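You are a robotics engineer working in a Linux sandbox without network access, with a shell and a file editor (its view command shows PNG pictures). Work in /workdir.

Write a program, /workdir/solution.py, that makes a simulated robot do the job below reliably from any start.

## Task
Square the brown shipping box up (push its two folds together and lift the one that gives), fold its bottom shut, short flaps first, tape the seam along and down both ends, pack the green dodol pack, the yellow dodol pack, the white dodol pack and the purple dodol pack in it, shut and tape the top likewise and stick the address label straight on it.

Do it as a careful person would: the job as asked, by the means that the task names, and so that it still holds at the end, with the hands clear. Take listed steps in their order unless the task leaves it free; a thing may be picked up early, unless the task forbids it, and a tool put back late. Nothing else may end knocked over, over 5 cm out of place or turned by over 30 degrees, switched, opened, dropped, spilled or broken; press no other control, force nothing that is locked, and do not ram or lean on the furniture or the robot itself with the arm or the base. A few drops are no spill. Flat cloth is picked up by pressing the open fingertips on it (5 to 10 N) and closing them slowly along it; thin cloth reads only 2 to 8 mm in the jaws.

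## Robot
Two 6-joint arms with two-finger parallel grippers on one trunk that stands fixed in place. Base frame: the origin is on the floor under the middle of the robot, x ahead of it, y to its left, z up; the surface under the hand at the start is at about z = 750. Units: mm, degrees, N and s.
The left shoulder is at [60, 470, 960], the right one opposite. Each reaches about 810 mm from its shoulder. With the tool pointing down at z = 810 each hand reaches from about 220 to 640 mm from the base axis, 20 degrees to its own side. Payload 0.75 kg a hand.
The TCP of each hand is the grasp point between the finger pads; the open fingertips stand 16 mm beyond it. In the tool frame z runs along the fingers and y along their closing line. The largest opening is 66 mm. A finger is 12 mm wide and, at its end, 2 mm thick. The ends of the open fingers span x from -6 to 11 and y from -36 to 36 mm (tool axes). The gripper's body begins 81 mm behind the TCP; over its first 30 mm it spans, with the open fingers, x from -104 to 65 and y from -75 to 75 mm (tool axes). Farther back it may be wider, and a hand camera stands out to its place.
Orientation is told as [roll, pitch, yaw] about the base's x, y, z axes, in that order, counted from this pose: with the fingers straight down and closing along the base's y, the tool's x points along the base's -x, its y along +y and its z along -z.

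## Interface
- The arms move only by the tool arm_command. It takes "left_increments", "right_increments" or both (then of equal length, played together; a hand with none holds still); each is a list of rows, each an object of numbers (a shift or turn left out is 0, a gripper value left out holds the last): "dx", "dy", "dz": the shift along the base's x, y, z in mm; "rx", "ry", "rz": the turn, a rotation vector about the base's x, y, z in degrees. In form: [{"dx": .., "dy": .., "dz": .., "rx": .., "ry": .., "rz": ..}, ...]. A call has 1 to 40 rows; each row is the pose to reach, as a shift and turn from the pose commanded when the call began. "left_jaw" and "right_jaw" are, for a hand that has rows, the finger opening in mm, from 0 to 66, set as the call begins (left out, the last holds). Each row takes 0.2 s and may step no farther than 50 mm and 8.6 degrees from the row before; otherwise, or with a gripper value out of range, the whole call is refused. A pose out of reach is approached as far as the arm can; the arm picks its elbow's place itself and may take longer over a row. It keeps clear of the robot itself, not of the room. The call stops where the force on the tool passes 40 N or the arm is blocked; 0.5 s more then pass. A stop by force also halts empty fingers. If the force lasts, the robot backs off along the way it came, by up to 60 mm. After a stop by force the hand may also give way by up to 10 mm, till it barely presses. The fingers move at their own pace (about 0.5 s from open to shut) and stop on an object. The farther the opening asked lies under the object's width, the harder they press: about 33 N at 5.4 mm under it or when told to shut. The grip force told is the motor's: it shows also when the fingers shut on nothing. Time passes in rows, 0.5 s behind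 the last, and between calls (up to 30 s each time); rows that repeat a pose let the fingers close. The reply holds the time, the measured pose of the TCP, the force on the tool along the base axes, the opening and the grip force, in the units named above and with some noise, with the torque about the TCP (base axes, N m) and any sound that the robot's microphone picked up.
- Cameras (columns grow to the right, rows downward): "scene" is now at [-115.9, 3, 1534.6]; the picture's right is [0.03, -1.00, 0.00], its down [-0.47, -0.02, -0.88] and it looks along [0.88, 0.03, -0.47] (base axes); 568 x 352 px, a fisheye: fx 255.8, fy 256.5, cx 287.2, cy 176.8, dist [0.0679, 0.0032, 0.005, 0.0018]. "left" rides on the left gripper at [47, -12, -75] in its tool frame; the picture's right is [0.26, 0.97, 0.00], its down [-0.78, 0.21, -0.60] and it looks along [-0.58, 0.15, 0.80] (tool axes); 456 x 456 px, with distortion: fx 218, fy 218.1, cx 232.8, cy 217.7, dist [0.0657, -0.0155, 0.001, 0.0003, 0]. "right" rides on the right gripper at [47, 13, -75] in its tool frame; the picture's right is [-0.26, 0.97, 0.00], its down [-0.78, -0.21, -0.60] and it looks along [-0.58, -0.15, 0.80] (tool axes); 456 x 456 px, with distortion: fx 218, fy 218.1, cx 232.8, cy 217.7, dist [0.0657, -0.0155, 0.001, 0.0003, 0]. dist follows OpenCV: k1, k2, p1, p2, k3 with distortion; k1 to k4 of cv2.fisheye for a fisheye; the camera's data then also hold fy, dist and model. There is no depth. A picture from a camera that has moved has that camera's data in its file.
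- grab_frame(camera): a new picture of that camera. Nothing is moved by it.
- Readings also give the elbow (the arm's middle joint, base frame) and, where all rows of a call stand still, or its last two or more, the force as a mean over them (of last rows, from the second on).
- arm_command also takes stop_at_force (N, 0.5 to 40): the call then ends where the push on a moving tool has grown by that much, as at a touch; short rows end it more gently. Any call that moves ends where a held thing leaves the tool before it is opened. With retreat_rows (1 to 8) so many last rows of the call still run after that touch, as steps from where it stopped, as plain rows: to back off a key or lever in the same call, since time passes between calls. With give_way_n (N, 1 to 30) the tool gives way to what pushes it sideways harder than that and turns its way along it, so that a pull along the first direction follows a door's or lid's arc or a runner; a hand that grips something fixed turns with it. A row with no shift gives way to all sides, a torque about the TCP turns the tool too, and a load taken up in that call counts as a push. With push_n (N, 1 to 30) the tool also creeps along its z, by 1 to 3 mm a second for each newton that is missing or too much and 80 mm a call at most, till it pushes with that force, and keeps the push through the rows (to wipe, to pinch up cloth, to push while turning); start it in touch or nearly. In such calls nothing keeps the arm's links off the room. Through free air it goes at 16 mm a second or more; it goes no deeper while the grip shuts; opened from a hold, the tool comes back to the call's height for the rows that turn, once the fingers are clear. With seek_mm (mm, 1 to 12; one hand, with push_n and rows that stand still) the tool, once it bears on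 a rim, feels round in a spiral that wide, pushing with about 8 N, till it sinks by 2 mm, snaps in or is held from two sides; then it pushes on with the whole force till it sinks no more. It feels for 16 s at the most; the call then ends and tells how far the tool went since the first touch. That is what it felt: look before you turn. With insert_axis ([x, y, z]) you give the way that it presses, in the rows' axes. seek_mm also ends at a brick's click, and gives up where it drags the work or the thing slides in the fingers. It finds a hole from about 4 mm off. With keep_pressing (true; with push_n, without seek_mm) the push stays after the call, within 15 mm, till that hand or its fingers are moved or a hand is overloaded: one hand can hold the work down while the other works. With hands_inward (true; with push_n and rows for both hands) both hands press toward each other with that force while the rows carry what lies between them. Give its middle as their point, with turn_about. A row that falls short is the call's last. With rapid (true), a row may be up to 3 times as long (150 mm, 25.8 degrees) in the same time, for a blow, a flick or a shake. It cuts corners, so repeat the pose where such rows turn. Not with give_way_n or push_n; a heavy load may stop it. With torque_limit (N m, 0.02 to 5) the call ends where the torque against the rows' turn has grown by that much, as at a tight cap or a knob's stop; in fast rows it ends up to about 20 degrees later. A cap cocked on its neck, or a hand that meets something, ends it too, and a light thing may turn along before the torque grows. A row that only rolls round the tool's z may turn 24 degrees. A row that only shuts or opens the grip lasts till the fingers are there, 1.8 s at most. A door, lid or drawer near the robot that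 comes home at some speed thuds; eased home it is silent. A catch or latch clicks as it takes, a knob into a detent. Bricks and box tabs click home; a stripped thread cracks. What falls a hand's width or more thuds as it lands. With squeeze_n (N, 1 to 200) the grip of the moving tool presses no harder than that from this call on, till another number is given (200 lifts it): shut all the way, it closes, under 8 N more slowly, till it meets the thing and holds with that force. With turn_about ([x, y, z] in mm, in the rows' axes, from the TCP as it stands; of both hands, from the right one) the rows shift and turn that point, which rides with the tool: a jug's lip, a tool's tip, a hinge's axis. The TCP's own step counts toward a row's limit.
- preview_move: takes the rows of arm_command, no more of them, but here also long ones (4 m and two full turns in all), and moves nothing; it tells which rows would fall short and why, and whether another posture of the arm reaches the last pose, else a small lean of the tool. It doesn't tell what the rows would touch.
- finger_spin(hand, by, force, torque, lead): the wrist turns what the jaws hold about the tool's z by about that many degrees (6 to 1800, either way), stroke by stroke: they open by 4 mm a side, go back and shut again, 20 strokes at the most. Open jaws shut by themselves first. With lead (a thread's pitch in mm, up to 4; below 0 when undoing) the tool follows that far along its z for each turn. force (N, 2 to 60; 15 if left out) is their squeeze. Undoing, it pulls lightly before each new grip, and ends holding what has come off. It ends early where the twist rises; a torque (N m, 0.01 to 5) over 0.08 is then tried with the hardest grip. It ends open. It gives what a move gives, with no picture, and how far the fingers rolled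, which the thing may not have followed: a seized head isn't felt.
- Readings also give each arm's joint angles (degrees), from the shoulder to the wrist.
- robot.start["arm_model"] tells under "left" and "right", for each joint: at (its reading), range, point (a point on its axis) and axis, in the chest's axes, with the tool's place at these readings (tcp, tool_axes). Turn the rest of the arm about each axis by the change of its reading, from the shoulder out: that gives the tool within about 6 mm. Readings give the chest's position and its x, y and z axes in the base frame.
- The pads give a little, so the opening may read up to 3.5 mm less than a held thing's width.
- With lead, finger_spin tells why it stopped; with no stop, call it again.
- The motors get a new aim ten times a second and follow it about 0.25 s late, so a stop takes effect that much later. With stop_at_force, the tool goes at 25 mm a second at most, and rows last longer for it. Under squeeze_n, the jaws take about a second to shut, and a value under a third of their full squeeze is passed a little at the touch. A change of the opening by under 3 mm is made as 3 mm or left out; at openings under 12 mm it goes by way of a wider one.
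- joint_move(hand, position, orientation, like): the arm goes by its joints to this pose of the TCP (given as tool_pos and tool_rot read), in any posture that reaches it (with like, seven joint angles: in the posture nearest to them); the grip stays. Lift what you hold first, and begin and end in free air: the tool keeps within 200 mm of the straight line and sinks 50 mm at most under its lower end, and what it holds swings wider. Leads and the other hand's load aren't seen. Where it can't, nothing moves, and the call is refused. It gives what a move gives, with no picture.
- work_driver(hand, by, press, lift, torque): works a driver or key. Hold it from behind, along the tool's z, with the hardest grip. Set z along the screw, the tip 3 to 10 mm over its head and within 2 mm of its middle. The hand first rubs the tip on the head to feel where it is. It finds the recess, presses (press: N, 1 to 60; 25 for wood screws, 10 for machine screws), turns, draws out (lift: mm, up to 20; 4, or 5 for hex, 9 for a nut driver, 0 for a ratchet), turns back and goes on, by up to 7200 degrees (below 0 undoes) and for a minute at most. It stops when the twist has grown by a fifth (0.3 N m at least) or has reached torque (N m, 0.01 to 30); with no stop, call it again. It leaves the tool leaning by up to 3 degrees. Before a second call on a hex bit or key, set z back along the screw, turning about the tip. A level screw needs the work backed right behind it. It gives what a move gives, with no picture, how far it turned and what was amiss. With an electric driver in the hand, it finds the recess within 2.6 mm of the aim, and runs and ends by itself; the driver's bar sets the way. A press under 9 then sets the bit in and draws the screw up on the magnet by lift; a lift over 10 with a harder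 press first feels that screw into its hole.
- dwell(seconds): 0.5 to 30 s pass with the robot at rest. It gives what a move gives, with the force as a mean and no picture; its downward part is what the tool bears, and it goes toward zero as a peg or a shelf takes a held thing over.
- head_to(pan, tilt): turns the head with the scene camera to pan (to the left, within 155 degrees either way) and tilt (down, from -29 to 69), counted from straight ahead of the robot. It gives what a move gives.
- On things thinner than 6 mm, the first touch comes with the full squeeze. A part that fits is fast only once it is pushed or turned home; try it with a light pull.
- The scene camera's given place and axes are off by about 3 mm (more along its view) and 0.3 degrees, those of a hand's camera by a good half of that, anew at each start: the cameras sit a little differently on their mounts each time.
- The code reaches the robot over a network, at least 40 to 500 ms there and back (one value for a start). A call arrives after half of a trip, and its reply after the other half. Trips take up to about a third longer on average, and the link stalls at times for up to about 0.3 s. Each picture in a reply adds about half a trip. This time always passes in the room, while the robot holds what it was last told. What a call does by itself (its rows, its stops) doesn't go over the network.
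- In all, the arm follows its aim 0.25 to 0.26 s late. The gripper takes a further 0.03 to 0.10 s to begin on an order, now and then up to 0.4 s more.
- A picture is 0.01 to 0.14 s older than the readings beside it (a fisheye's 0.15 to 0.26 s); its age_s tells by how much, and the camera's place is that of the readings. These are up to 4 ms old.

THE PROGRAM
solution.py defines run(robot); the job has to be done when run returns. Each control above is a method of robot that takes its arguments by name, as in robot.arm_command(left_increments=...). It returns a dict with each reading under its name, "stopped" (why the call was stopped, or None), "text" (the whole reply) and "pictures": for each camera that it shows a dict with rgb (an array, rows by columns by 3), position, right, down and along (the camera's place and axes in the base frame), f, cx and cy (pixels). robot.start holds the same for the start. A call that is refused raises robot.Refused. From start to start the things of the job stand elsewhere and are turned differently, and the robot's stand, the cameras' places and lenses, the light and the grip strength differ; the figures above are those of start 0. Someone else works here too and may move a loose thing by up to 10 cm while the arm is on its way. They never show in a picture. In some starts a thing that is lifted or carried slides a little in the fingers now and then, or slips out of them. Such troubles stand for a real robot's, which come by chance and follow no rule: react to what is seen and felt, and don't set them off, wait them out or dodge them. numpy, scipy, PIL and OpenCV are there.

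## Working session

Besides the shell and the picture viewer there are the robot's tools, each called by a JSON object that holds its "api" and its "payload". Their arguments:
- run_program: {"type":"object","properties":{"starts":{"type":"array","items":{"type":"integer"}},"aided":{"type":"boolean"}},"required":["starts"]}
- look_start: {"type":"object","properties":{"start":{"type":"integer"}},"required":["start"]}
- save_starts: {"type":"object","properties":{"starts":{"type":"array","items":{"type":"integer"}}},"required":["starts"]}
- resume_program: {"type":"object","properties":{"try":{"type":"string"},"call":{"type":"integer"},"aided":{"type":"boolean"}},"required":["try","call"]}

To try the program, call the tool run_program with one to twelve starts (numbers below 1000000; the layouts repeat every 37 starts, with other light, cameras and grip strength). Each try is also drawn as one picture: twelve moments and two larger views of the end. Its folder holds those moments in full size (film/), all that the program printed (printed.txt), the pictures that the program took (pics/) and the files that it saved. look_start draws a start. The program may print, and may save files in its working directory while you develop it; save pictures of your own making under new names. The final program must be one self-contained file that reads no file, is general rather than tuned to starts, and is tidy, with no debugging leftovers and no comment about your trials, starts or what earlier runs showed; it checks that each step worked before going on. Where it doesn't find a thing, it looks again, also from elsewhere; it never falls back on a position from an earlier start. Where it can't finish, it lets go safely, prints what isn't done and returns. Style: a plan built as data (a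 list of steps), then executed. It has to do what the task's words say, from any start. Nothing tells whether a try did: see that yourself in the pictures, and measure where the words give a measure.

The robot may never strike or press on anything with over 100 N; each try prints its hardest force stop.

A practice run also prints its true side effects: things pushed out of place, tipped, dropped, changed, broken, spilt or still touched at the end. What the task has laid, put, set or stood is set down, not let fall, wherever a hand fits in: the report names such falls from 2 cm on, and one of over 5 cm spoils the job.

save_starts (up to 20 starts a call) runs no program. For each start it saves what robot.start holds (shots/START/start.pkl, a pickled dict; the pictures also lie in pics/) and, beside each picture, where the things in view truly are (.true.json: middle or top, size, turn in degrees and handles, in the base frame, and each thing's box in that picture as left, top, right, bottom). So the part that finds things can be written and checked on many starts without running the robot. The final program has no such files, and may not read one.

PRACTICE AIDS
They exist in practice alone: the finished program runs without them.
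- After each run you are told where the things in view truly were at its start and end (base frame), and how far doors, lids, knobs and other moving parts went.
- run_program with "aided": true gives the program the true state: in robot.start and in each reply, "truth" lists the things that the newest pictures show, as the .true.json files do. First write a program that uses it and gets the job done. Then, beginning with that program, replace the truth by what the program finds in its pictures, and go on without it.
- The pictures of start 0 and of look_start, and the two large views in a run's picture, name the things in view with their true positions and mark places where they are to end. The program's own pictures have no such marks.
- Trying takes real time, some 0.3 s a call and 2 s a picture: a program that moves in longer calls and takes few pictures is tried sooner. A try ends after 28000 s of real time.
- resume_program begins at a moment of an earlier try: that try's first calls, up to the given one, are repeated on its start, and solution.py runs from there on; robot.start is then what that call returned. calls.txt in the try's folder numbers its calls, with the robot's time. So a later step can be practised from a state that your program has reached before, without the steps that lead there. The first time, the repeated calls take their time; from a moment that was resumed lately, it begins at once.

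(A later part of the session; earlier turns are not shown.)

```bash
cd /workdir && cat prog/60_paths.py
```

```text
# ---------------------------------------------------------------- the hands' paths
# Where there is a choice, a list of paths is given.

def sliding(place, goal, spots, force, rise=0.0, leans=((0, 0), (20, -90), (20, 90), (30, -40), (30, 40))):
    """Two fingertips press on a thing at one of these spots and draw it over the bench.

    Till it is pressed, the thing may stand higher by `rise`.
    """
    paths = []
    for spot, (tilt, bearing), side in itertools.product(spots, leans, (1, -1)):
        start = touching(tool_axes(lean(bearing, tilt), side * lean(bearing + 90, 90)), apply(place, spot), TIP)
        way = [blend(place, goal, t) @ inv(place) @ start for t in (0.1, 0.4, 0.7, 1)]
        push = 2 * unit(way[-1][:3, 3] - start[:3, 3] + 1e-6) - force * UP
        paths.append(dict(come=[raised(start, 45 + rise), raised(start, 6)], press=[(start, push * UP)],
                          draw=[(T, push) for T in way], leave=[way[-1], raised(way[-1], 45 + rise)]))
    return paths


def steering(place, goal, hand, rise):
    """To turn the flat box, each hand presses on its own end of it."""
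    s = SIDE[hand]
    return sliding(place, goal, [(-s * x, y, 11) for x, y in ((140, 0), (140, -70), (100, -30))], 9, rise,
                   [(tilt, -s * bearing) for tilt, bearing in ((0, 90), (20, 90), (33, 60))])


def folds(angle, tip):
    """The left and the right fold of the lying box that is opened by `angle` and has its left fold tipped up."""
    half = (LENGTH * cos(tip) + WIDTH * cos(angle - tip)) / 2
    return vec(-half, 0, BOARD + LENGTH * sin(tip)), vec(half, 0, BOARD + WIDTH * sin(angle - tip))


def loosening(box, hand, opening, higher=0.0):
    """A fingertip pushes on each fold of the flat box, and the right fold, which gives, is lifted.

    Only a push at the height of the creases has leverage; `opening` sets that height for the finger off the bench.
    """
    s = SIDE[hand]

    def path(turn, side):
        def at(angle, force=0.0, off=0.0, down=0.0, lift=0.0):
            left, right = folds(angle, 0)
            inward = s * unit(right - left)
            fold = (left if s > 0 else right) - X * (left[0] + (LENGTH + WIDTH) / 2)
            if angle < 3 or s > 0:
                fold[2] = (opening + 4) * sin(32) + (s < 0)
            R = tool_axes(lean(90 - 90 * s + turn, 32), -side * lean(90 - 90 * s + turn, 90))
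            T = touching(R, fold - s * off * X + (lift + higher) * UP, TIP - side * (opening / 2 + 2) * Y)
            return box.place @ T, box.place[:3, :3] @ (force * inward - (down + 2 * (force > 0)) * (s > 0) * UP)

        lift = [at(angle, np.interp(angle, (10, 35), (9, 4))) for angle in (6, 12, 20, 30, 40, 48)]
        return dict(come=[at(2, off=14, lift=50), at(2, off=14, lift=12)],
                    push=[at(2, off=12, lift=3), at(2, off=3, lift=3), at(2, off=1.5, down=1), at(2, 9, down=1)],
                    lift=lift, lower=lift[::-1],
                    off=[at(2, 4), at(2), at(2, off=20, lift=3), at(2, off=20, lift=50)],
                    leave=[at(40, 2), at(30), at(24, off=12), at(24, off=25, lift=50)])

    return [path(turn, side) for turn in (0, -15, 15) for side in (1, -1)]


def squaring(box, shift, hand):
    """The hands push the two folds together and lift them, well past square, as the creases spring back.

    Meanwhile the box goes to the left by `shift`.
    """
    def path(turn, flatter, camera_in):
        def at(angle, tip, squeeze, share=1.0, lift=0.0):
            left, right = folds(angle, tip)
            slack = (unit(right - left) if squeeze >= 0 else X) * (min(angle / 23, 3) - squeeze)
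            if hand == "left":
                tilt = np.interp(angle, (0, 70, 112, 140), (30, 45, 45, 38 + flatter))
                T = touching(tool_axes(lean(turn, tilt), -lean(turn, 90)), left + UP - slack, (3, -3, 12))
            else:
                tilt = np.interp(angle, (0, 70, 112, 140), (12, -3, -3, 20)) + flatter + 6 * (not camera_in)
                T = touching(tool_axes(lean(180, tilt), Y if camera_in else -Y), right + 2.5 * UP + slack,
                             (14.5 if camera_in else -9, 0, 5))
            return box.place @ shifted(T, (-share * shift, 0, lift))

        start = box.square
        overbend = [at(angle, angle - 86, 8) for angle in np.linspace(112, 138, 5)]
        return dict(come=[at(start, 0, -12, 0, 60), at(start, 0, -12, 0, 15)],
                    grip=[at(start, 0, -12, 0), at(start, 0, 8, 0)],
                    lift=[at(start + t * (112 - start), 26 * t, 8, t) for t in np.linspace(0, 1, 13)[1:]],
                    overbend=overbend, ease=overbend[-2::-1] + [at(104, 13, 4), at(98, 3, 0)],
                    leave=[at(98, 2, -20, lift=20 * (hand == "right")), at(98, 2, -25, lift=60)])

    if hand == "left":
        return [path(turn, flatter, True) for turn in (0, -15, 15) for flatter in (0, 12)]
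    return [path(0, flatter, camera_in) for camera_in in (True, False) for flatter in (0, 12)]


def standing_up(box, goal):
    """The upper bottom flap of the lying box is pinched, and the box swung up to stand on its top flaps."""
    half = HALF_HEIGHT[0] + FLAP
    hinge = pose(None, (WIDTH / 2 * cos(box.square), -HALF_HEIGHT[0], WIDTH / 2 * sin(box.square) + BOARD / 2))

    def carried(pitch, share, lift):
        height = half * sin(pitch) + (WIDTH / 2 + BOARD) * cos(pitch) + lift
        return raised(blend(box.place, goal, share), height) @ pose(rot(X, -pitch)) @ hinge

    paths = []
    for bend, slant, side in itertools.product((0, 10), (24, 17, 10, 35, 42), (1, -1)):
        hold = pose(tool_axes(lean(90 + slant, 90), side * UP), (0, 22 - FLAP, 0))
        grasp = raised(box.place, box.frame[2, 3]) @ hinge @ pose(rot(X, -bend)) @ hold
        end = carried(90, 1, 0) @ hold
        paths.append(dict(come=[pitched(grasp, apply(grasp, TIP) - 55 * box.place[:3, 1], 10)], grasp=[grasp],
                          lift=[raised(grasp, 30)],
                          carry=[carried(90 * t, t, 30) @ hold for t in np.linspace(0, 1, 8)[1:]], put=[end],
                          leave=[raised(end, 55)]))
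    return paths


def dragging(box, goal):
    """A lying box that stands too wide open to be pressed on is pinched by the same flap, and drawn over the bench."""
    move = goal @ inv(box.place)
    return [dict(come=path["come"], grasp=[T], lift=[raised(T, 4)], carry=[raised(move @ T, 4)], put=[move @ T],
                 leave=[move @ path["come"][0]]) for path in standing_up(box, goal) for T in path["grasp"]]


def on_flap(wall, angle, radius, sideways=0.0):
    """In the lid's frame: a point on the outside of an upper flap, and the direction that pushes the flap shut."""
    out = OUTWARD[wall]
    hinge = out * (WIDTH, LENGTH)[wall % 2] / 2 + UP * (HALF_HEIGHT[wall] - HALF_HEIGHT[0] - BOARD)
    face = out * cos(angle) + UP * sin(angle)
    return hinge + radius * (UP * cos(angle) - out * sin(angle)) + BOARD * face + sideways * (X, Y)[wall % 2], -face


def turning(box, goal):
    """A long flap of the standing box is pinched, and the box lifted a little and set down anew."""
    paths = []
    for wall, slant, side, half_turn in itertools.product((RIGHT, LEFT), (0, 20, -20), (1, -1), (0, 180)):
        point, inward = on_flap(wall, box.flaps[wall], FLAP - 16)
        down = cross(X, inward) * np.sign(cross(inward, X)[2])
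        grasp = box.lid @ pose(tool_axes(down * cos(slant) + X * sin(slant), side * inward), point + inward * BOARD / 2)
        hold, end = inv(box.place) @ grasp, goal @ pose(rot(UP, half_turn))
        if abs(wrap(yaw_of(end) - yaw_of(box.place))) < 120:
            paths.append(dict(come=[raised(grasp, 60)], grasp=[grasp], lift=[raised(grasp, 20)],
                              carry=[raised(blend(box.place, end, t) @ hold, 20) for t in (0.25, 0.5, 0.75, 1)],
                              put=[end @ hold], leave=[raised(end @ hold, 55)]))
    return paths


def folding(box, wall, angle, radius, tilt, force=0.0, off=0.0, sideways=0.0, camera_out=True, turn=0.0):
    """Fingertips side by side push on a flap, leaning toward the box's middle by `tilt`."""
    point, inward = on_flap(wall, angle, radius, sideways)
    out = OUTWARD[wall]
    R = rot(UP, turn) @ tool_axes(-out * sin(tilt) - UP * cos(tilt), cross(out, UP) * (1 if camera_out else -1))
    off += np.abs(inward @ R) @ (7.5, WIDE_OPEN / 2, 0)
    return box.lid @ touching(R, point - inward * off, TIP), box.lid[:3, :3] @ inward * force


OVERBENDING_OPENING = 50.0


def overbending(box, hand):
    """A short flap of the empty box is bent far in, so that it stays level afterwards.

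    The hand fits between the long flaps best when it leans aside, and pushes with its lower fingertip.
    """
    wall = NEAR if hand == "left" else FAR

    def at(angle, force=0.0, off=0.0):
        tilt = np.interp(angle, (0, 70, 90, 130, 152), (50, 30, 25, 15, 10 if hand == "left" else 4))
        R = rot(X, 27) @ tool_axes(lean(0, SIDE[hand] * tilt), Y)
        point, inward = on_flap(wall, angle, 55, 15)
        T = touching(R, point - inward * (off + 7.5 * abs(R[:, 0] @ inward)), TIP - Y * OVERBENDING_OPENING / 2)
        return box.lid @ T, box.lid[:3, :3] @ inward * force

    start = min(box.flaps[wall], 0) - 5
    return [dict(come=[raised(at(start, off=25)[0], 50), at(start, off=25)],
                 fold=[at(a, a / 32) for a in np.linspace(start, 155, 12)],
                 leave=[at(130, off=3), at(110, off=6), at(85, off=10), raised(at(85, off=10)[0], 110)])]


def pressing(box, hand, point, tilt, turn=0.0, roll=0.0, finger=0, force=0.0, camera_out=True):
    """Open fingertips press on the lid; `finger` is 1 to place the far one at the point, 0 for their middle."""
    s, side = SIDE[hand], 1 if camera_out else -1
    R = rot(UP, turn) @ rot(Y, roll) @ tool_axes(lean(-90 * s, tilt), side * s * X)
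    return box.lid @ touching(R, point, TIP + side * vec(7.5, 34 * s * finger, 0)), -force * UP


def straddling(box, tilt=35, turn=62, roll=0, force=0.0, height=0.0):
    """The left hand with its far fingertip on the left flap; turned by 62 degrees it has one on each flap."""
    return pressing(box, "left", (-11, 31, height), tilt, turn, roll, 1, force)


def holding_seam(box):
    """The left hand holds both long flaps down, makes way for the gun, and then steadies the box behind it."""
    def behind(height, force=0.0):
        return pressing(box, "left", (45, 8, height), 50, 25, force=force)

    return dict(over=[straddling(box, height=50), straddling(box, height=10)],
                hold=[straddling(box, force=26 if box.stance == "upright" else 17)],
                leave=[straddling(box), straddling(box, height=15), pressing(box, "left", (10, 90, 40), 50, 30)],
                steady=[behind(25), behind(0), behind(0, 27)], free=[behind(0), behind(30), behind(70)])


def shutting_long(box, hand):
    """A long flap is pushed shut. While the right hand holds its flap, the left one swings a finger over the seam."""
    wall = LEFT if hand == "left" else RIGHT
    start, packed = min(box.flaps[wall], 0), box.stance == "upright"
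    first_spot = {"left": 0, "right": -25}[hand] if packed else -45

    def path(first_tilt, last_tilt, holding_tilt, camera_out, turn):
        def at(angle, off=0.0):
            return folding(box, wall, angle, np.interp(angle, (35, 80), (66 if packed else 50, 55)),
                           np.interp(angle, (0, 90), (first_tilt, last_tilt)), max(angle, 0) * (off == 0) / 8.5,
                           off, np.interp(angle, (50, 90), (first_spot, -45)), camera_out, turn)

        legs = dict(come=[raised(at(start, 25)[0], 60), at(start, 25)], fold=[at(a) for a in np.linspace(start, 90, 9)])
        if hand == "left":
            return dict(legs, press=[(at(90)[0], -24 * UP)],
                        swing=[straddling(box, *turned, 7) for turned in ((45, 0, 8), (40, 30, 10), (35, 60, 10))],
                        hold=holding_seam(box)["hold"])
        hold = pressing(box, hand, (-45, -38 if holding_tilt > 50 else -48, 0), holding_tilt, turn, force=12,
                        camera_out=camera_out)
        return dict(legs, hold=[hold], leave=[hold[0], backed(raised(hold[0], 6), 10), backed(raised(hold[0], 30), 70)])

    leans = [(60, 45, 55, True), (45, 45, 48, True)] + [(42, 38, 40, False)] * (hand == "right")
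    return [path(*option, turn) for turn in ((0, 8, 15) if hand == "right" else (0,)) for option in leans]


def shutting_short(box, hand):
    """The short flaps of the packed box: the right hand folds the far one, then holds both under its fingertips."""
    def near_path(last_tilt):
        def near(angle, force=0.0, off=0.0):
            return folding(box, NEAR, angle, 55, np.interp(angle, (50, 100), (48, last_tilt)), force, off, 25, False)

        start = min(box.flaps[NEAR], 0)
        return dict(come=[raised(near(start, off=25)[0], 60), near(start, off=25)],
                    fold=[near(a, a / 15) for a in np.linspace(start, 100, 8)],
                    leave=[near(90, off=10), near(60, off=30), raised(near(0, off=25)[0], 60)])

    def far_path(turn):
        def far(angle, radius=58, force=0.0, off=0.0):
            point, inward = on_flap(FAR, angle, radius, -50 + 33 * sin(turn))
            return (box.lid @ touching(tool_axes(-UP, lean(turn, 90)), point - inward * off, TIP + 33 * Y),
                    box.lid[:3, :3] @ inward * force)

        start = min(box.flaps[FAR], 0)
        return dict(come=[raised(far(start, off=17)[0], 60), far(start, off=17)],
                    fold=[far(a, force=a / 13) for a in np.linspace(start, 90, 8)], span=[far(90, 77, 10, -2.5)],
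                    press=[far(90, 77, 20, -11)], leave=[far(90, 77, off=7), far(90, 77, off=105)])

    return [near_path(tilt) for tilt in (48, 42)] if hand == "left" else [far_path(turn) for turn in (0, 8, 15)]


def flaring(box, hand):
    """The long flaps are bent outward from within, to make room for the hand."""
    s = SIDE[hand]

    def path(turn):
        def at(across, height):
            R = rot(UP, turn) @ tool_axes(lean(-90 * s, 20), -s * X)
            return box.lid @ touching(R, (-45, s * (across - 20 * abs(sin(turn))), height), (0, 0, 16))

        return dict(come=[at(55, 115)], enter=[at(50, 95), at(50, 53)], bend=[at(80, 43), at(103, 29)],
                    leave=[at(70, 67), at(80, 120)])

    return [path(turn) for turn in (0, 10, -10, 20, -20)]


def at_corner(frame, hand, end, pitch, off=0.0, force=0.0, side=1):
    """Open fingers round the box's corner on the hand's own side, at the far (1) or the near (-1) end."""
    corner, bearing = vec(end * (LENGTH / 2 + BOARD), SIDE[hand] * (WIDTH / 2 + BOARD), 0), atan(-SIDE[hand], -end)
    inward = lean(bearing, 90)
    R = tool_axes(lean(bearing, 90 - pitch), side * cross(inward, UP))
    depth = WIDE_OPEN / 2 - off - 7.5 * abs(sin(pitch))
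    return frame @ touching(R, corner + inward * depth, TIP), frame[:3, :3] @ unit(corner) * -force


def realigning(box, goal, hand):
    """Two opposite corners of the standing box are clasped, and it is slid to a place."""
    def path(pitch, side):
        def at(place, off=0.0, force=0.0, lift=0.0):
            return at_corner(raised(place @ box.frame, 8 + lift), hand, -SIDE[hand], pitch, off, force, side)

        return dict(come=[at(box.place, 45, lift=60), at(box.place, 45), at(box.place, 12)],
                    clasp=[at(box.place), at(box.place, force=8)],
                    slide=[at(blend(box.place, goal, t), force=8) for t in (0.25, 0.5, 0.75, 1)],
                    leave=[at(goal), at(goal, 45), at(goal, 45, lift=60)])

    return [path(pitch, side) for side in (1, -1) for pitch in (42, 60, 33, 70)]


def flipping(box, landing, hand):
    """Two opposite corners are clasped, and the box is rolled over about that diagonal."""
    def at(frame, pitch, off=0.0, force=0.0):
        return at_corner(frame, hand, -SIDE[hand], pitch, off, force)

    def aloft(roll, height, yaw=-50):
        return level(392, -50, height, yaw) @ pose(rot(vec(LENGTH / 2 + BOARD, -WIDTH / 2 - BOARD, 0), roll))

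    start = raised(box.middle, -17)
    end = raised(Box("upright", landing).middle, 18) @ pose(rot(X, 180))
    return [dict(come=[at(raised(start, 70), pitch, 55), at(start, pitch, 55), at(start, pitch, 12)],
                 clasp=[at(start, pitch), at(start, pitch, force=9)], lift=[at(raised(start, 48), pitch, force=9)],
                 rise=[at(aloft(0, 960, -47), pitch, force=9), at(aloft(0, 1010), 0, force=9)],
                 roll=[at(aloft(roll, 1010), 0, force=9) for roll in range(15, 181, 15)],
                 lower=[at(raised(blend(aloft(180, end[2, 3]), end, 0.5), 100), -40, force=9),
                        at(raised(end, 20), -45, force=9)],
                 put=[at(raised(end, 4), -45, force=8), at(raised(end, -1), -45, force=3)],
                 leave=[at(end, -45), at(end, -45, 50), at(raised(end, 120), -45, 60)]) for pitch in (45, 55, 30)]


# The gun's handle is gripped with the hand leaning toward the roll, so that the handle's end bears on the hand.
GUN_GRASP = pose(tool_axes(lean(0, 40), -Y), (-45, -18, 25))
GUN_SETTLED = small_move(vec(1, -7.5, 0.5, -1, 0, 6)) @ inv(GUN_GRASP)
# A push on the roller pries the fingers apart: their opening with no load, and the roller's way for each mm more.
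GUN_HANDLE, ROLLER_PER_PRYING = 20.7, 6.3


def taking_gun(place):
    grasps = [place @ slid(GUN_GRASP, (0, 0, askew)) for askew in (0, 5, -5, 10, -10)]
    return [dict(come=[raised(T, 75)], grasp=[T], lift=[raised(T, 25), raised(T, 75)]) for T in grasps]


def putting_gun(place, in_hand):
    return [dict(come=[raised(T, 75)], lower=[raised(T, 25)], put=[raised(T, -3)], leave=[raised(T, 75)])
            for grasp in (inv(in_hand), GUN_GRASP) for turn in (0, 5, -5, 10, -10)
            for T in [slid(place, (0, 0, turn)) @ grasp]]


def toppling(gun):
    """Shut fingers push the roll of a gun that stands on its edge over. They rise meanwhile, or it would only slide."""
    out, top = gun.axes[ROLL][:, 2], gun.middles[ROLL] + 22 * UP

    def path(R):
        def at(across, lift=0.0):
            return touching(R, top + across * out + lift * UP, TIP)

        return dict(come=[at(52, 70), at(52)], push=[at(36), at(-15, 32), at(-60, 32)], leave=[at(-60, 80)])

    return [path(tool_axes(tilted, side * out)) for side in (1, -1)
            for tilted in (-UP, -UP + 0.4 * cross(out, UP), -UP - 0.4 * cross(out, UP))]


def swivelling(place, goal):
    """The gun is gripped by its handle, and turned and slid on the bench part of the way to a place."""
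    share = 60 / max(60, gap(place, goal)[1])

    def path(tilt, side):
        way = [blend(place, goal, t) @ pose(tool_axes(lean(0, tilt), side * Y), GUN_GRASP[:3, 3])
               for t in np.linspace(0, share, 5)]
        return dict(come=[raised(way[0], 75)], grasp=way[:1], move=way[1:], leave=[raised(way[-1], 75)])

    return [path(tilt, side) for tilt in (0, -20, 20, -40) for side in (1, -1)]


def overturning(place, goal):
    """A gun that lies upside down is lifted by its handle's end, swings head down, and is laid down the other way."""
    def path(side, tilt, end):
        def at(gun, tilt, slope, lift=0.0):
            handle = apply(gun, (-110, -18, 29)) + 260 * (1 - cos(slope)) * gun[:3, 0]
            return pose(tool_axes(lean(yaw_of(gun), tilt), side * gun[:3, 1]), handle + (260 * sin(slope) + lift) * UP)

        up = [at(place @ UPSIDE_DOWN, tilt, slope) for slope in range(0, 76, 15)]
        down = [at(end, 35, slope) for slope in range(75, -1, -15)]
        over = [raised(blend(up[-1], down[0], t), 75) for t in np.linspace(0, 1, 7)]
        return dict(come=[raised(up[0], 75)], grasp=up[:1], move=up[1:] + over + down, leave=[raised(down[-1], 75)])

    return [path(side, tilt, slid(goal, (0, 0, turn))) for turn in (0, 12, -12) for tilt in (0, 25, -25)
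            for side in (1, -1)]


def taping(box, gun):
    """The roller goes up the far wall, along the seam and down the near wall; `gun` is its pose in the hand.

    It rounds each edge without pushing, or the soft arm would hook it there.
    """
    def at(x, z, tilt, push=(0, 0), y=0):
        R = rot(Y, -tilt) @ np.column_stack([-UP, X, -Y])
        # A push toward the robot also deflects the arm to the left.
        y += 1.7 * min(push[0], 0)
        return box.lid @ touching(R, (x, y, z), ROLLER) @ inv(gun), box.lid[:3, :3] @ vec(push[0], 0, push[1])

    radius = 10.0
    wall = LENGTH / 2 + BOARD + radius
    return dict(come=[at(150, 40, 0, y=-130), at(150, -20, 0), at(145, -30, 0), at(wall + 6, -30, 0)],
                touch=[at(wall, -30, 0), at(wall, -30, 0, (-5.5, 0)), at(wall, -33, 0, (-5.5, 0))],
                start=[at(wall, z, 0, (-5.5, 0)) for z in range(-36, -58, -3)],
                up=[at(wall, -14, 0, (-5.5, 0)), at(wall, -10, 0, (-2, 0)), at(wall + 2, -6, 0), at(wall + 2, 8, 0),
                    at(wall - 2, 20, 0), at(103, 20, 0)],
                begin=[at(103, radius, 0)] + [at(103, radius, 0, (0, -8))] * 2 + [at(35, radius, 10, (0, -8))],
                along=[at(-40, radius, 36, (0, -9), 3), at(-80, radius, 46, (0, -9), 3)],
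                over=[at(-113, radius, 54, (0, -9)), at(-121, 7, 56, (0, -5)), at(-wall - 8, -2, 62),
                      at(-wall - 6, -8, 70)],
                sink=[at(-wall, z, 70) for z in range(-8, -21, -3)],
                down=[at(-wall, z, 70, (7, 0)) for z in range(-8, -57, -3)],
                cut=[at(-wall, -33, 55, (4, 0))] + [at(-wall - 2, -34, tilt, (5, 0)) for tilt in range(41, 25, -3)],
                off=[at(-wall - 4, -34, 40), at(-150, -34, 40)],
                leave=[at(-160, 20, 20, y=-30), at(-160, 60, 20, y=-160)])


def bracing(hold, path):
    """A hand that presses on the box leans against the sideways pushes of another hand's path."""
    T, push = hold
    return {leg: [(T, push - 0.7 * pushing(place)[1] * (1, 1, 0)) for place in places] for leg, places in path.items()}


def pack_grasp(tilt, ahead):
    """The tool in the frame of a pack that it grips across its width."""
    return pose(tool_axes(lean(0, tilt), Y), (ahead, 0, 30))


def taking_pack(place, grasp):
    return [dict(come=[backed(T, 70)], near=[backed(T, 34)], grasp=[T], lift=[raised(T, 12), backed(raised(T, 25), 40)])
            for half_turn in (0, 180) for T in [place @ pose(rot(UP, half_turn)) @ grasp]]


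def putting_pack(place, grasp):
    return [dict(come=[backed(raised(T, 25), 40)], enter=[raised(T, 12)], put=[raised(T, -2)], leave=[backed(T, 70)])
            for half_turn in (0, 180) for T in [place @ pose(rot(UP, half_turn)) @ grasp]]


def tipping_pack(place, grasp):
    """A pack that is held on its side is set on a long edge, leaning so far that it settles flat."""
    edges = [pose(rot(X, -50 * s), (0, -s * PACK_SIZE[1] / 2, 3)) @ pose(None, (0, -s * PACK_SIZE[2] / 2, 0))
             for s in (1, -1)]
    return [path for turn in (0, 45, -45, 90) for edge in edges
            for path in putting_pack(slid(place, (0, 0, turn)), edge @ grasp)]


# Where the packs go in the box: along the seam, the layer, and how the hand leans and grips for that place.
SLOTS = dict(zip(PACK_COLOURS, ((58, 0, 25, -15), (-35, 0, 10, 15), (58, 1, 25, -15), (-35, 1, 10, 15))))


def slot_place(box, name):
    return box.middle @ pose(None, (SLOTS[name][0], 0, SLOTS[name][1] * PACK_SIZE[2] - HALF_HEIGHT[1] + 1.5))


def packing(box, name, grasp):
    """A held pack is lowered into its place between the flaps."""
    end = slot_place(box, name) @ grasp
    over = box.lid @ pose(tool_axes(lean(0, 25), Y), (-35, 0, 130))
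    way = [blend(over, end, 0.5)] if SLOTS[name][0] > 0 else [raised(end, box.lid[2, 3] + 60 - end[2, 3])]
    return [dict(come=[over], enter=way + [backed(end, 12)], put=[raised(end, -2)],
                 leave=[backed(end, 12)] + way + [over])]


LABEL_SPOT, LABEL_DABS = pose(None, (0, 36, 0)), (30, 12, -6, -22, -38, 40)
LABEL_DROOP = pose(None, (-33, 0, 0)) @ pose(rot(Y, 8)) @ pose(None, (33, 0, 0))


def label_grasp(slant, side):
    """The tool in the frame of the label that it pinches by its near end."""
    return touching(tool_axes(lean(slant, 90), side * UP), (-33, 0, 0), TIP)


def pitched(T, point, pitch):
    """A tool pose pointed down by `pitch` more, with its fingertips at `point`."""
    return touching(rot(cross(UP, T[:3, 2]), pitch) @ T[:3, :3], point, TIP)


def taking_label(feeder, grasp):
    """The label is pinched where it stands out from the feeder, and peeled off."""
    T = feeder @ LABEL_ON_FEEDER @ grasp
    tip, ahead = apply(T, TIP), T[:3, 2]
    return dict(come=[pitched(T, tip - 52 * ahead + 18 * UP, 20)], grasp=[pitched(T, tip, 20)],
                peel=[pitched(T, tip + 25 * UP, 10), pitched(T, tip - 22 * ahead + 90 * UP, 10)])


def laying_label(box, grasp):
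    """The label is laid on the lid, its far end first."""
    T = box.lid @ LABEL_SPOT @ grasp
    tip, ahead = apply(T, TIP), T[:3, 2]

    def at(forward, height, pitch=27):
        return pitched(T, tip + forward * ahead + height * UP, pitch)

    return dict(come=[at(15, 95, 30), at(15, 60, 30)], lay=[at(15, 44, 30), at(7, 28, 28), at(2, 14), at(0, 5)],
                ease=[at(0, 9)], leave=[at(-22, 9)], away=[at(-65, 45)])


def dabbing(label, spots):
    """Two fingertips press the label down at these places along it."""
    def path(R):
        def at(x, height, force=0.0):
            return label @ touching(R, (x, 0, height), TIP), -force * UP

        return dict(come=[at(spots[0], 60)], press=[at(spots[0], 10), at(spots[0], 0), at(spots[0], 0, 8)],
                    dab=[place for x in spots for place in (at(x, 10), at(x, 0), at(x, 0, 8), at(x, 0, 8), at(x, 10))],
                    leave=[at(spots[-1], 60)])

    return [path(tool_axes(lean(bearing, tilt), side * lean(bearing + 90, 90)))
            for tilt, bearing in ((0, 0), (20, 90), (20, -90), (35, 90), (35, -90)) for side in (1, -1)]
```

```bash
cd /workdir && sed -n 352,600p prog/80_steps.py; cat prog/90_run.py
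```

```text
def tape(world):
    """Tapes the seam while the left hand holds the flaps down. The tape rips off the roll as it sticks."""
    if world.taped == world.box.stance:
        return
    arm = world["right"]

    def paths(hold=None):
        right = taping(world.box, arm.in_hand)
        return dict({"left": bracing(left["left"][hold][-1], right)} if hold else {}, right=right)

    take_gun(world)
    world.find_box(world.look("scene"))
    left = {"left": holding_seam(world.box)}
    world.approach("right", [paths()["right"]])
    world.find_in_hand("right", world.look("scene"), world.look("right"))
    arm.tip = apply(arm.in_hand, ROLLER)
    rips = world.sounds.count("rip")
    world.play(paths(), "come", step=20, turn=5)
    world.play(paths("hold"), "touch", step=4)
    rips = max(rips + 1, world.sounds.count("rip"))
    begun = any(world.sounds.count("rip") > rips for _ in world.listening(paths("hold"), "start"))
    world.play(paths("hold"), "up", "begin", step=5, turn=3)
    world.play(left, "leave", step=12)
    world.follow_box()
    world.play(paths(), "along", step=5, turn=3)
    world.play(left, "steady", step=8)
    world.follow_box()
    world.play(paths("steady"), "over", step=4, turn=3)
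    for sunk, _ in enumerate(world.listening(paths("steady"), "sink")):
        if roller_depth(world) > 16:
            break
    for heard in world.listening(paths("steady"), "down", sunk):
        if (ended := "rip" in heard and roller_depth(world) > 33) or roller_depth(world) > 55:
            break
    for heard in world.listening(paths("steady"), "cut"):
        if "snap" in heard:
            break
    world.play(paths("steady"), "off", step=4, turn=3)
    if begun and ended:
        world.taped = world.box.stance
    world.play(paths(), "leave", step=15)
    world.play(left, "free", step=15)


def check_tape(world):
    world.rest(*SIDE)
    view = world.look("scene")
    lid = world.find_box(view, like=world.box.sprung((LEFT, RIGHT), (90, 55))).lid
    heard, world.taped = world.taped == world.box.stance, None
    if not heard:
        raise Failed("the tape was not heard to stick down both ends")
    if world.box.flaps.min() < 70 or not tape_shows(view, lid, np.outer(np.linspace(-103, 103, 12), X)):
        raise Failed("the seam is not taped all along")
    world.box.flaps[:] = 90
    for wall, hand in ((NEAR, "left"), (FAR, "right")):
        leg = OUTWARD[wall] * (LENGTH / 2 + BOARD) - np.outer((14, 32, 52), UP)
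        if wall == FAR or not tape_shows(view, lid, leg):
            if not tape_shows(world.look_at(hand, apply(lid, leg[1]), 180, lid[:3, :3] @ OUTWARD[wall]), lid, leg):
                raise Failed("the tape does not go down both ends")
    world.rest(*SIDE)


def turn_over(world):
    if world.box.stance == "upright":
        return
    if world.attempt:
        realign(world)
    goal = landing(world.station)
    world.box_may_be = [world.box, Box("upright", goal)]
    paths = world.reach("box", lambda hand: flipping(world.box, goal, hand), BOTH_OPEN)
    world.play(paths, "come", step=20)
    world.play(paths, "clasp", step=4)
    world.play(paths, "lift", step=10)
    world.play(paths, "rise", step=15, turn=4)
    world.play(paths, "roll", turn=5)
    world.play(paths, "lower", step=15, turn=4)
    world.play(paths, "put", step=5)
    world.box = Box("upright", goal)
    world.play(paths, "leave", step=10)
    world.find_box(world.look("scene"))


def open_wide(world):
    turn_box(world, world.station)
    paths = world.reach("box", lambda hand: flaring(world.box, hand), BOTH_OPEN)
    world.play(paths, "come", "enter", step=15)
    world.play(paths, "bend", step=6)
    world.wait(8)
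    world.play(paths, "leave", step=12)
    world.box.flaps = FLARED.copy()
    world.rest(*SIDE)
    world.find_box()


def pack(world, name):
    def plan(spare):
        return plan_taking(world, [name], [pack_grasp(*SLOTS[name][2:])],
                           lambda _, grasp: packing(world.box, name, grasp), spare)

    if not plan(0):
        realign(world)
    if not plan(world.caution):
        put_aside(world, name)
    if not (move := plan(0)):
        raise Failed(f"no hand can bring the {name} pack into the box")
    hand = move[1]
    take_pack(world, *move)
    paths = world.reach("box", lambda _: packing(world.box, name, inv(world[hand].in_hand)), {hand: None})
    release_pack(world, paths)
    top = apply(slot_place(world.box, name), PACK_TOP)
    if all(share_of(view, name, top) < 0.2 for view, in world.viewings(top.mean(0), [world.look(hand)])):
        raise Failed(f"the {name} pack is not in its place in the box")
    del world.places[name]


def take_label(world):
    """Peels the label off the feeder, unless that is done."""
    world.rest(*SIDE)
    view = world.look("scene")
    world.find_box(view)
    world.find("feeder", view)
    if share_of(view, "white", apply(world.places["feeder"] @ LABEL_ON_FEEDER, LABEL_POINTS)) < 0.3:
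        return
    for arm in world.arms.values():
        arm.hold(None)
    world.shapes["feeder"] = SHAPES["feeder"]
    for spare in (world.caution, 0, 0, 0):
        if plan := plan_labelling(world, world.box, spare):
            break
        goal = labelling_place(world)
        slide_box(world, goal, sliders(world, world.box.place, goal))
    else:
        raise Failed("the box does not stay where it is put")
    hand, grasp = plan
    paths = world.reach("feeder", lambda _: [taking_label(world.places["feeder"], grasp)], {hand: LABEL_OPENING})
    world.play(paths, "come", "grasp", step=8)
    world.grip(hand, 0)
    world[hand].hold("label", inv(grasp) @ LABEL_DROOP)
    world.shapes["feeder"] = FEEDER
    world.play(paths, "peel", step=5, turn=3)


def lay_label(world):
    """The hand that holds the label lays it on the lid, and lets go while the other one presses it on."""
    for hand in [hand for hand in SIDE if world[hand].holds == "label"]:
        arm, helper = world[hand], OTHER[hand]

        def paths(_):
            return [laying_label(world.box, LABEL_DROOP @ inv(arm.in_hand))]

        world.reach("box", paths, {hand: None})
        view = world.look_at(helper, apply(arm.T, TIP + 30 * UP), 230)
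        world.find_in_hand(hand, world.look("scene"), view)
        world.find_box(world.look("scene"), view)
        laying = {hand: world.approach(hand, paths(hand))}
        world.play(laying, "come", step=10)
        world.play(laying, "lay", step=4)
        arm.hold(None)
        dabs = dabbing(world.box.lid @ LABEL_SPOT, LABEL_DABS[:1])
        pressing = {helper: world.approach(helper, dabs, DAB_OPENING, also=arm.solids().grown(6))}
        world.play(pressing, "come", "press", step=5)
        world.play(laying, "ease", jaws={hand: 12}, hold=3)
        world.play(laying, "leave", step=3)
        world.play(laying, "away", step=15)
        world.play(pressing, "leave", step=10)


def find_label(world):
    """Where the label lies on the lid, in the lid's frame."""
    world.rest(*SIDE)
    views = [world.look("scene")]
    lid = world.find_box(*views).lid
    hand = min(SIDE, key=lambda hand: norm(world[hand].shoulder - lid[:3, 3]))
    views.append(world.look_at(hand, apply(lid, LABEL_SPOT[:3, 3]), 240))
    numbers, counts = fit_edges(views, lambda p: LABEL.at(lid @ slid(raised(LABEL_SPOT, 0.5), p)), np.zeros(3),
                                (15, 15, 10), world.things(), (16, 8, 4, 2))
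    if counts[:, 1].sum() < max(10, 0.3 * counts[:, 0].sum()):
        raise Failed("the label is not on the lid")
    return slid(LABEL_SPOT, numbers)


def press_label(world):
    spot = find_label(world)
    hand = world.handy(dabbing(world.box.lid @ spot, LABEL_DABS), DAB_OPENING, "box")
    world.rest(OTHER[hand])
    paths = world.reach("box", lambda _: dabbing(world.box.lid @ spot, LABEL_DABS), {hand: DAB_OPENING})
    world.play(paths, "come", "dab", step=6)
    world.play(paths, "leave", step=15)
    askew = yaw_of(find_label(world))
    world.rest(*SIDE)
    if abs(askew) > 6:
        print(f"The label sticks {askew:.0f} degrees askew.")


def put_down(world, hand):
    """Empties a hand: what it still holds goes back; what it has lost is sought below it."""
    arm, name = world[hand], world[hand].holds
    if name == "label":
        return
    if name and arm.has_hold:
        return put_gun_back(world) if name == "gun" else put_pack(world, hand, waiting_place(world, hand))
    if name:
        x, y = arm.held.at(arm.T).middles[0, :2]
        world.places[name] = level(x, y, DECK_Z if x < DECK_EDGE else BENCH_Z, 0)
    arm.hold(None)
    if arm.pinches:
        world.grip(hand, min(max(arm.opening + 15, PINCH_OPENING), WIDE_OPEN))


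def let_go(world):
    """Frees the hands and takes them out of the way."""
    for hand in SIDE:
        world.swing(hand, world[hand].q)
    for hand in sorted(SIDE, key=lambda h: not world[h].holds):
        put_down(world, hand)
        world.rest(hand)


def take_stock(world):
    """After a mishap: looks where the things are and what has become of the box."""
    let_go(world)
    if world.station is not None:
        view = world.look("scene")
        world.find_box(view, like=[world.box] + world.box_may_be)
        for name in list(world.places):
            world.find(name, view, like=GUN_STANCES if name == "gun" else ())


# ---------------------------------------------------------------- the plan

# Each step is a task and its actions. A step that goes wrong is begun anew, from what the cameras then show.
PLAN = [
    ("find the things", survey),
    ("measure the arms' errors", calibrate, choose_station),
    ("put the packs aside", put_aside),
    ("square the box up", loosen, square_up),
    ("stand the box bottom up", stand_up),
    ("fold the bottom's short flaps", fold_short_flaps),
    ("shut and tape the bottom", shut_long_flaps, tape, return_gun, check_tape),
    ("turn the box over", turn_over),
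    ("open the top wide", open_wide),
    *[(f"pack the {name} pack", functools.partial(pack, name=name)) for name in PACK_COLOURS],
    ("shut and tape the top", shut_top, tape, return_gun, check_tape),
    ("lay the label on the lid", take_label, lay_label),
    ("press the label down", press_label),
]
ATTEMPTS = 8


def carry_out(world, task, actions):
    """Tries a step till it has worked; tells whether it has."""
    world.box_may_be = []
    for attempt in range(ATTEMPTS):
        try:
            world.attempt = attempt
            if attempt:
                take_stock(world)
            for action in actions:
                action(world)
            return True
        except Failed as trouble:
            print(f"Trying to {task}: {trouble}.")
    return False


def run(robot):
    world = World(robot)
    for number, (task, *actions) in enumerate(PLAN):
        if not carry_out(world, task, actions):
            with contextlib.suppress(Failed):
                let_go(world)
            print("Not done:", "; ".join(task for task, *_ in PLAN[number:]))
            return
    print("The box is packed, taped and labelled.")
```

```bash
cd /workdir && cat prog/50_world.py
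```

```text
# ---------------------------------------------------------------- what the robot knows of the bench

WHOLE_BENCH, WHOLE_DECK, BENCH_DEPTH = (vec(490, -150, BENCH_Z), 560.0), (vec(0, 0, DECK_Z), 360.0), 460.0
MAP_PITCH = 3.0
BENCH_MAP = np.stack(np.meshgrid(np.arange(180, 740, MAP_PITCH), np.arange(-750, 500, MAP_PITCH), BENCH_Z,
                                 indexing="ij"), -1)[:, :, 0]
HEAD = {"pan": -12, "tilt": 52}
YAWS = dict({colour: np.arange(0, 180, 15) for colour in PACK_COLOURS},
            feeder=np.arange(-60, 61, 12), gun=np.arange(-180, 180, 12))


class World(Body):
    """The robot with its cameras, and where it last saw the things."""

    def __init__(self, robot):
        super().__init__(robot)
        self.views = {camera: View(picture) for camera, picture in robot.start["pictures"].items()}
        self.in_tool = {hand: inv(self[hand].read_T) @ self.views[hand].T for hand in SIDE}
        self.head_mount = np.eye(4)
        self.box, self.box_may_be, self.places, self.shapes, self.guns_place = None, [], {}, dict(SHAPES), None
        self.attempt, self.taped = 0, None
        self.near_edge, self.bare, self.bench, self.walls, self.station = None, None, BENCH, STAND, None

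    @property
    def room(self):
        return self.walls + self.bench

    @property
    def bounds(self):
        """The room for work in which the fingertips may touch the bench."""
        return self.walls + BENCH.grown(-12)

    @property
    def caution(self):
        """Every other new try asks for room and reach to spare, so that it does not just repeat the last one."""
        return 0 if self.attempt % 2 else min(3 * self.attempt, 12)

    def look(self, camera):
        view = View(self.robot.grab_frame(camera=camera)["pictures"][camera], self.views[camera])
        self.views[camera], view.camera, view.given = view, camera, view.T
        if camera in SIDE:
            view.read_q = self[camera].solve_reading(view.given @ inv(self.in_tool[camera]), self[camera].read_q)
        self.place_camera(view)
        view.hidden = (view.covered(self["left"].solids() + self["right"].solids()) > 0.1).astype(np.float32)
        return view

    def place_camera(self, view):
        if view.camera in SIDE:
            arm = self[view.camera]
            view.T = arm.tool(view.read_q + arm.offsets) @ self.in_tool[arm.hand] @ arm.mount
        else:
            view.T = view.given @ self.head_mount

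    def things(self, *but):
        """The solids of all things that stand on the bench, but for the named ones."""
        solids = self.box.solids() if self.box and "box" not in but else NOTHING
        for name, place in self.places.items():
            if name not in but + (self["left"].holds, self["right"].holds):
                solids = solids + self.shapes[name].at(place)
        return solids

    def go_to(self, hand, goal):
        arm, other = self[hand], self[OTHER[hand]]
        if arm.clearance([goal], arm.points(), other.solids()) < 6:
            if other.push.any() or other.holds:
                raise Failed("the hands are in each other's way")
            self.rest(other.hand)
        self.travel(hand, goal, self.things() + self.room)

    def rest(self, *hands):
        for hand in hands:
            if np.abs(self[hand].aim_q - REST).max() > 5:
                self.go_to(hand, REST)

    def viewpoint(self, hand, target, distance, side=None):
        """The nearest posture from which a hand's camera looks down on a point; from that side, if one is given."""
        arm, found = self[hand], []
        tilts, side = ((25, 40, 55), arm.shoulder - target) if side is None else ((42, 52, 32), side)
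        obstacles = self.things() + self.room + self[OTHER[hand]].solids()
        for tilt, aside, roll in itertools.product(tilts, (0, -25, 25, -50, 50), (0, 60, -60, 120, -120, 180)):
            eye = target + lean(atan(side[1], side[0]) + aside, 180 - tilt) * distance
            for q in arm.postures(camera_pose(arm, eye, target, roll)):
                if joint_margin(q) > 6 and arm.clearance([q], arm.points(), obstacles) > 26:
                    found.append((15 * tilts.index(tilt) + abs(aside) / 2 + np.abs(q - arm.q).sum() / 8, q))
        if not found:
            raise Failed(f"the {hand} camera cannot get a view of {target.round()}")
        return min(found, key=lambda pair: pair[0])[1]

    def look_at(self, hand, *where):
        self.go_to(hand, self.viewpoint(hand, *where))
        return self.look(hand)

    def viewings(self, near, views):
        """The given pictures; then one with the free arms out of the way; then one from a hand."""
        yield views or [self.look("scene")]
        free = [hand for hand in SIDE if not self[hand].push.any()]
        self.rest(*free)
        yield [self.look("scene")]
        for hand in sorted(free, key=lambda h: norm(self[h].shoulder - near))[:1]:
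            yield [self.look_at(hand, near, 380)]

    def seek(self, name, guesses, views):
        """Finds a thing near its last place, else anywhere. A guess is a shape, its looseness, last place and yaws.

        Gives the number of the guess that fits best, the place and the changes of its creases.
        """
        last = guesses[0][2]
        anywhere = [WHOLE_BENCH] + [WHOLE_DECK] * (name in PACK_COLOURS)
        # Paper looks much like the white pack, so that is first sought among the other packs.
        if name == "white" and last is None:
            anywhere.insert(0, (np.mean([self.places[c][:3, 3] for c in PACK_COLOURS if c != name], 0), 240.0))
        areas = anywhere if last is None else [None]
        for views in self.viewings(WHOLE_BENCH[0] if last is None else last[:3, 3], views):
            for area in areas:
                found = [locate(views, shaped, loose, area or (place[:3, 3], 130.0), yaws, self.things(name), self.room)
                         for shaped, loose, place, yaws in guesses]
                best = int(np.argmax([score for score, *_ in found]))
                score, place, change = found[best]
                # What has stood on the bench all along is not a pack that has gone astray.
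                astray = area and last is not None and name in PACK_COLOURS
                if score and not (astray and place[2, 3] < DECK_Z - 1 and self.bare_round(place[:3, 3]) < 10):
                    return best, place, change
            areas = [None] * (last is not None) + anywhere
        raise Failed(f"cannot find the {name}")

    def find(self, name, *views, like=()):
        """Finds a thing in its last shape, or in one of the given ones."""
        shapes = list(like) or [self.shapes[name]]
        guesses = [(lambda _, shape=shape: shape, np.zeros(0), self.places.get(name), YAWS[name]) for shape in shapes]
        best, self.places[name], _ = self.seek(name, guesses, views)
        self.shapes[name] = shapes[best]

    def in_place(self, name, view):
        """Whether a pack, flat or on its side, still lies where it was last seen."""
        place, known = self.places[name], view.covered(self.things(name))
        found = [option for stance in (np.eye(4), ON_ITS_SIDE)
                 for option in search(view, SHAPES[name].at(stance), place[:3, 3], 60,
                                      yaw_of(place) + np.arange(-40, 41, 8), known, self.room)]
        score, T = max(found, key=lambda option: option[0], default=(0, place))
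        off = inv(place) @ T
        return score > 0.35 and (np.abs([*off[:2, 3], wrap(yaw_of(off), 180)]) < (20, 12, 12)).all()

    def find_box(self, *views, like=()):
        """Finds the box as it was last, or like one of the given ones, and measures its loose creases."""
        boxes = list(like) or [self.box]
        guesses = [(lambda change, box=box: box.bent(change).shape(), box.looseness, box.place,
                    np.arange(-45, 46, 9) + (-90 if box.place is None else yaw_of(box.place))) for box in boxes]
        best, place, change = self.seek("box", guesses, views)
        self.box = boxes[best].bent(change).but(place=place)
        return self.box

    def find_in_hand(self, hand, *views):
        """Measures how a held thing has slid and pivoted between the fingers."""
        arm, found = self[hand], []
        for doubt, guess in ((0, np.zeros(6)), (0.05, vec(0, -8, 0, 0, 0, 6)), (0.05, vec(0, 8, 0, 0, 0, -6))):
            numbers, counts = fit_edges(views, lambda p: arm.held.at(arm.T @ small_move(p)), guess,
                                        (1.5, 8, 1.5, 5, 1, 5), self.things() + self.room, (12, 8, 4, 2))
            found.append((counts[:, 1].sum() / max(counts[:, 0].sum(), 30) - doubt, numbers))
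        fit, numbers = max(found, key=lambda option: option[0])
        if fit < 0.3:
            raise Failed(f"cannot see how the {arm.holds} lies in the hand")
        arm.hold(arm.holds, small_move(numbers) @ arm.in_hand)

    def follow_box(self):
        """Measures how far the box has shifted under the held gun, if enough of it shows."""
        arm, box = self["right"], self.box

        def model(p):
            return arm.held.at(arm.T @ small_move(p[:6])) + box.shape().at(slid(box.place, p[6:]))

        numbers, counts = fit_edges([self.look("scene"), self.look("right")], model, np.zeros(9),
                                    (4, 6, 4, 3, 2, 3, 5, 5, 2), self.things("box") + self.room, (12, 8, 4, 2))
        if (counts[:, 1] >= np.maximum(0.3 * counts[:, 0], (20, 0))).all():
            box.place = slid(box.place, numbers[6:])

    def handy(self, paths, opening, name):
        """A hand that has room and reach for one of these paths."""
        for needed, hand in itertools.product((15, 4), ("right", "left")):
            if self[hand].best_path(paths, hand_points(opening), self.things(name) + self.bounds, needed):
                return hand
        raise Failed(f"neither hand has room and reach at the {name}")

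    def approach(self, hand, paths, opening=None, but="box", also=NOTHING):
        """Takes a hand to the start of the best path, unless it is near there, and gives that path."""
        arm = self[hand]
        points = hand_points(arm.opening if opening is None else opening)
        found = arm.best_path(paths, points, self.things(but) + self.bounds + also, 1)
        if not found:
            raise Failed(f"the {hand} hand has no room or no reach at the {but}")
        path, q = found
        if opening is not None and abs(arm.opening - opening) > 2:
            self.grip(hand, opening)
        if gap(arm.aim, arm.tool(q))[0] > 18 or np.abs(q - arm.aim_q).max() > 25:
            self.go_to(hand, q)
        return path

    def place_of(self, name):
        return self.box.place if name == "box" else self.places[name]

    def reach(self, name, paths_for, openings):
        """Approaches a thing with one or both hands and looks again from there, till it is where it was last seen."""
        stayed = False
        for _ in range(7):
            paths = {hand: self.approach(hand, paths_for(hand), opening, name) for hand, opening in openings.items()}
            if stayed:
                return paths
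            before, views = self.place_of(name), [self.look(hand) for hand in openings]
            if name == "box":
                self.find_box(self.look("scene"), *views)
            else:
                self.find(name, *views)
            stayed = alike(before, self.place_of(name), 8, 4)
        raise Failed(f"cannot keep track of the {name}")

    def find_bench(self, view):
        """Maps where the bench is bare, or bears one of the known things, and finds its near edge."""
        known = cv2.dilate(view.covered(self.things()), np.ones((5, 5)))
        blue, known = (sample(image, view.project(BENCH_MAP)) > 0.5 for image in (view.likeness("bench"), known))
        if blue.mean() < 0.1:
            raise Failed("cannot see the bench")
        x, y = BENCH_MAP[..., 0], BENCH_MAP[..., 1]
        self.near_edge, left_edge = x[blue.mean(1) > 0.25].min(), y[:, blue.mean(0) > 0.2].max()
        bare = cv2.medianBlur(np.uint8(blue | known), 5) * (x > self.near_edge) * (y < left_edge)
        self.bare = cv2.distanceTransform(bare, cv2.DIST_L2, 5) * MAP_PITCH
        self.bench = block("bench", (self.near_edge, -1500, 700), (1200, left_edge, BENCH_Z))
        self.walls = STAND + block("wall", (self.near_edge + BENCH_DEPTH, -1500, 700), (1200, 900, 1100))

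    def bare_round(self, points):
        """How far round each point the bench is free of unknown things."""
        return sample(self.bare, (points - BENCH_MAP[0, 0])[..., 1::-1] / MAP_PITCH)


def survey(world):
    """Takes the arms out of the way and finds all things."""
    world.call("head_to", **HEAD)
    for hand in SIDE:
        world.swing(hand, world[hand].q)
        world.travel(hand, REST, world.room + block("unknown", (220, -900, 700), (800, 600, 840)))
    view = world.look("scene")
    world.find_bench(view)
    world.find_box(view, like=[Box("lying", None, square=2.0)])
    for name in ("feeder", "gun", "green", "purple", "yellow", "white"):
        world.find(name, view)


def calibration_postures(world, arm, count):
    """Postures as unlike each other as can be from which a hand's camera sees the flat box."""
    rng, found, target = np.random.default_rng(1 + world.attempt), [], world.box.place[:3, 3]
    obstacles, points = world.things() + world.room, hand_points(WIDE_OPEN)
    for _ in range(1500):
        eye = rng.uniform((200, -120, 950), (600, 420, 1200)) * (1, SIDE[arm.hand], 1)
        if 290 < norm(eye - target) < 600 and unit(eye - target)[2] > 0.5:
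            found += [q for q in arm.postures(camera_pose(arm, eye, target, rng.uniform(-180, 180)))[:1]
                      if joint_margin(q) > 8 and q[4] > 20 and abs(q[3]) < 110
                      and arm.clearance([q], points, obstacles) > 55]
    chosen = found[:1]
    while 0 < len(chosen) < count:
        chosen.append(max(found, key=lambda q: min(norm((q - c) * (2, 2, 2, 1, 1.5, 0.5)) for c in chosen)))
    return sorted(chosen, key=lambda q: q[5])


def fit_calibration(world, views):
    """Fits the arms' errors, the cameras' mounts and the things' places to the outlines in all pictures."""
    shapes = [world.box.shape()] + [world.shapes[name] for name in world.places]
    places = [world.box.place] + list(world.places.values())
    arm_spread = [1, 1, 1, 1.5, 1.5, 1.5] + [2.5] * 3 + [0.17, 0.17, 0.17, 1.7, 1.7, 3.5]
    spread = np.r_[0.3, 0.3, 0.3, 3, 3, 6, arm_spread * 2, [10, 10, 2] * len(places)]

    def cameras(numbers):
        world.head_mount = small_move(numbers[:6])
        for arm, own in zip(world.arms.values(), numbers[6:36].reshape(2, -1)):
            arm.adjust(own[:6], own[6:9], small_move(own[9:]))
        for view in views:
            world.place_camera(view)

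    def moved(numbers):
        return [slid(place, own) for place, own in zip(places, numbers[36:].reshape(-1, 3))]

    def model(numbers):
        return sum((shape.at(place) for shape, place in zip(shapes, moved(numbers))), NOTHING)

    numbers, _ = fit_edges(views, lambda p: shapes[0].at(moved(p)[0]), np.zeros(39), spread[:39],
                           world.things("box") + world.bench, (40, 20, 10, 5), cameras)
    numbers, counts = fit_edges(views, model, np.zeros(len(spread)), spread, world.bench, (6, 3, 1.5), cameras,
                                np.r_[numbers, np.tile(numbers[36:], len(places) - 1)])
    world.box.place, *others = moved(numbers)
    world.places = dict(zip(world.places, others))
    return counts[:, 1] / np.maximum(counts[:, 0], 1)


def calibrate(world):
    """Measures how far the arms and cameras truly lie from their readings."""
    world.rest(*SIDE)
    views = [world.look("scene")]
    world.find_box(*views)
    for hand in SIDE:
        for q in calibration_postures(world, world[hand], 8):
            world.go_to(hand, q)
            views.append(world.look(hand))
        world.rest(hand)
    views.append(world.look("scene"))
    fits = fit_calibration(world, views)
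    if np.sort(fits)[2] < 0.5 or min(fits[0], fits[-1]) < 0.6:
        raise Failed("the pictures of the flat box do not agree")
    world.find_bench(views[-1])
```

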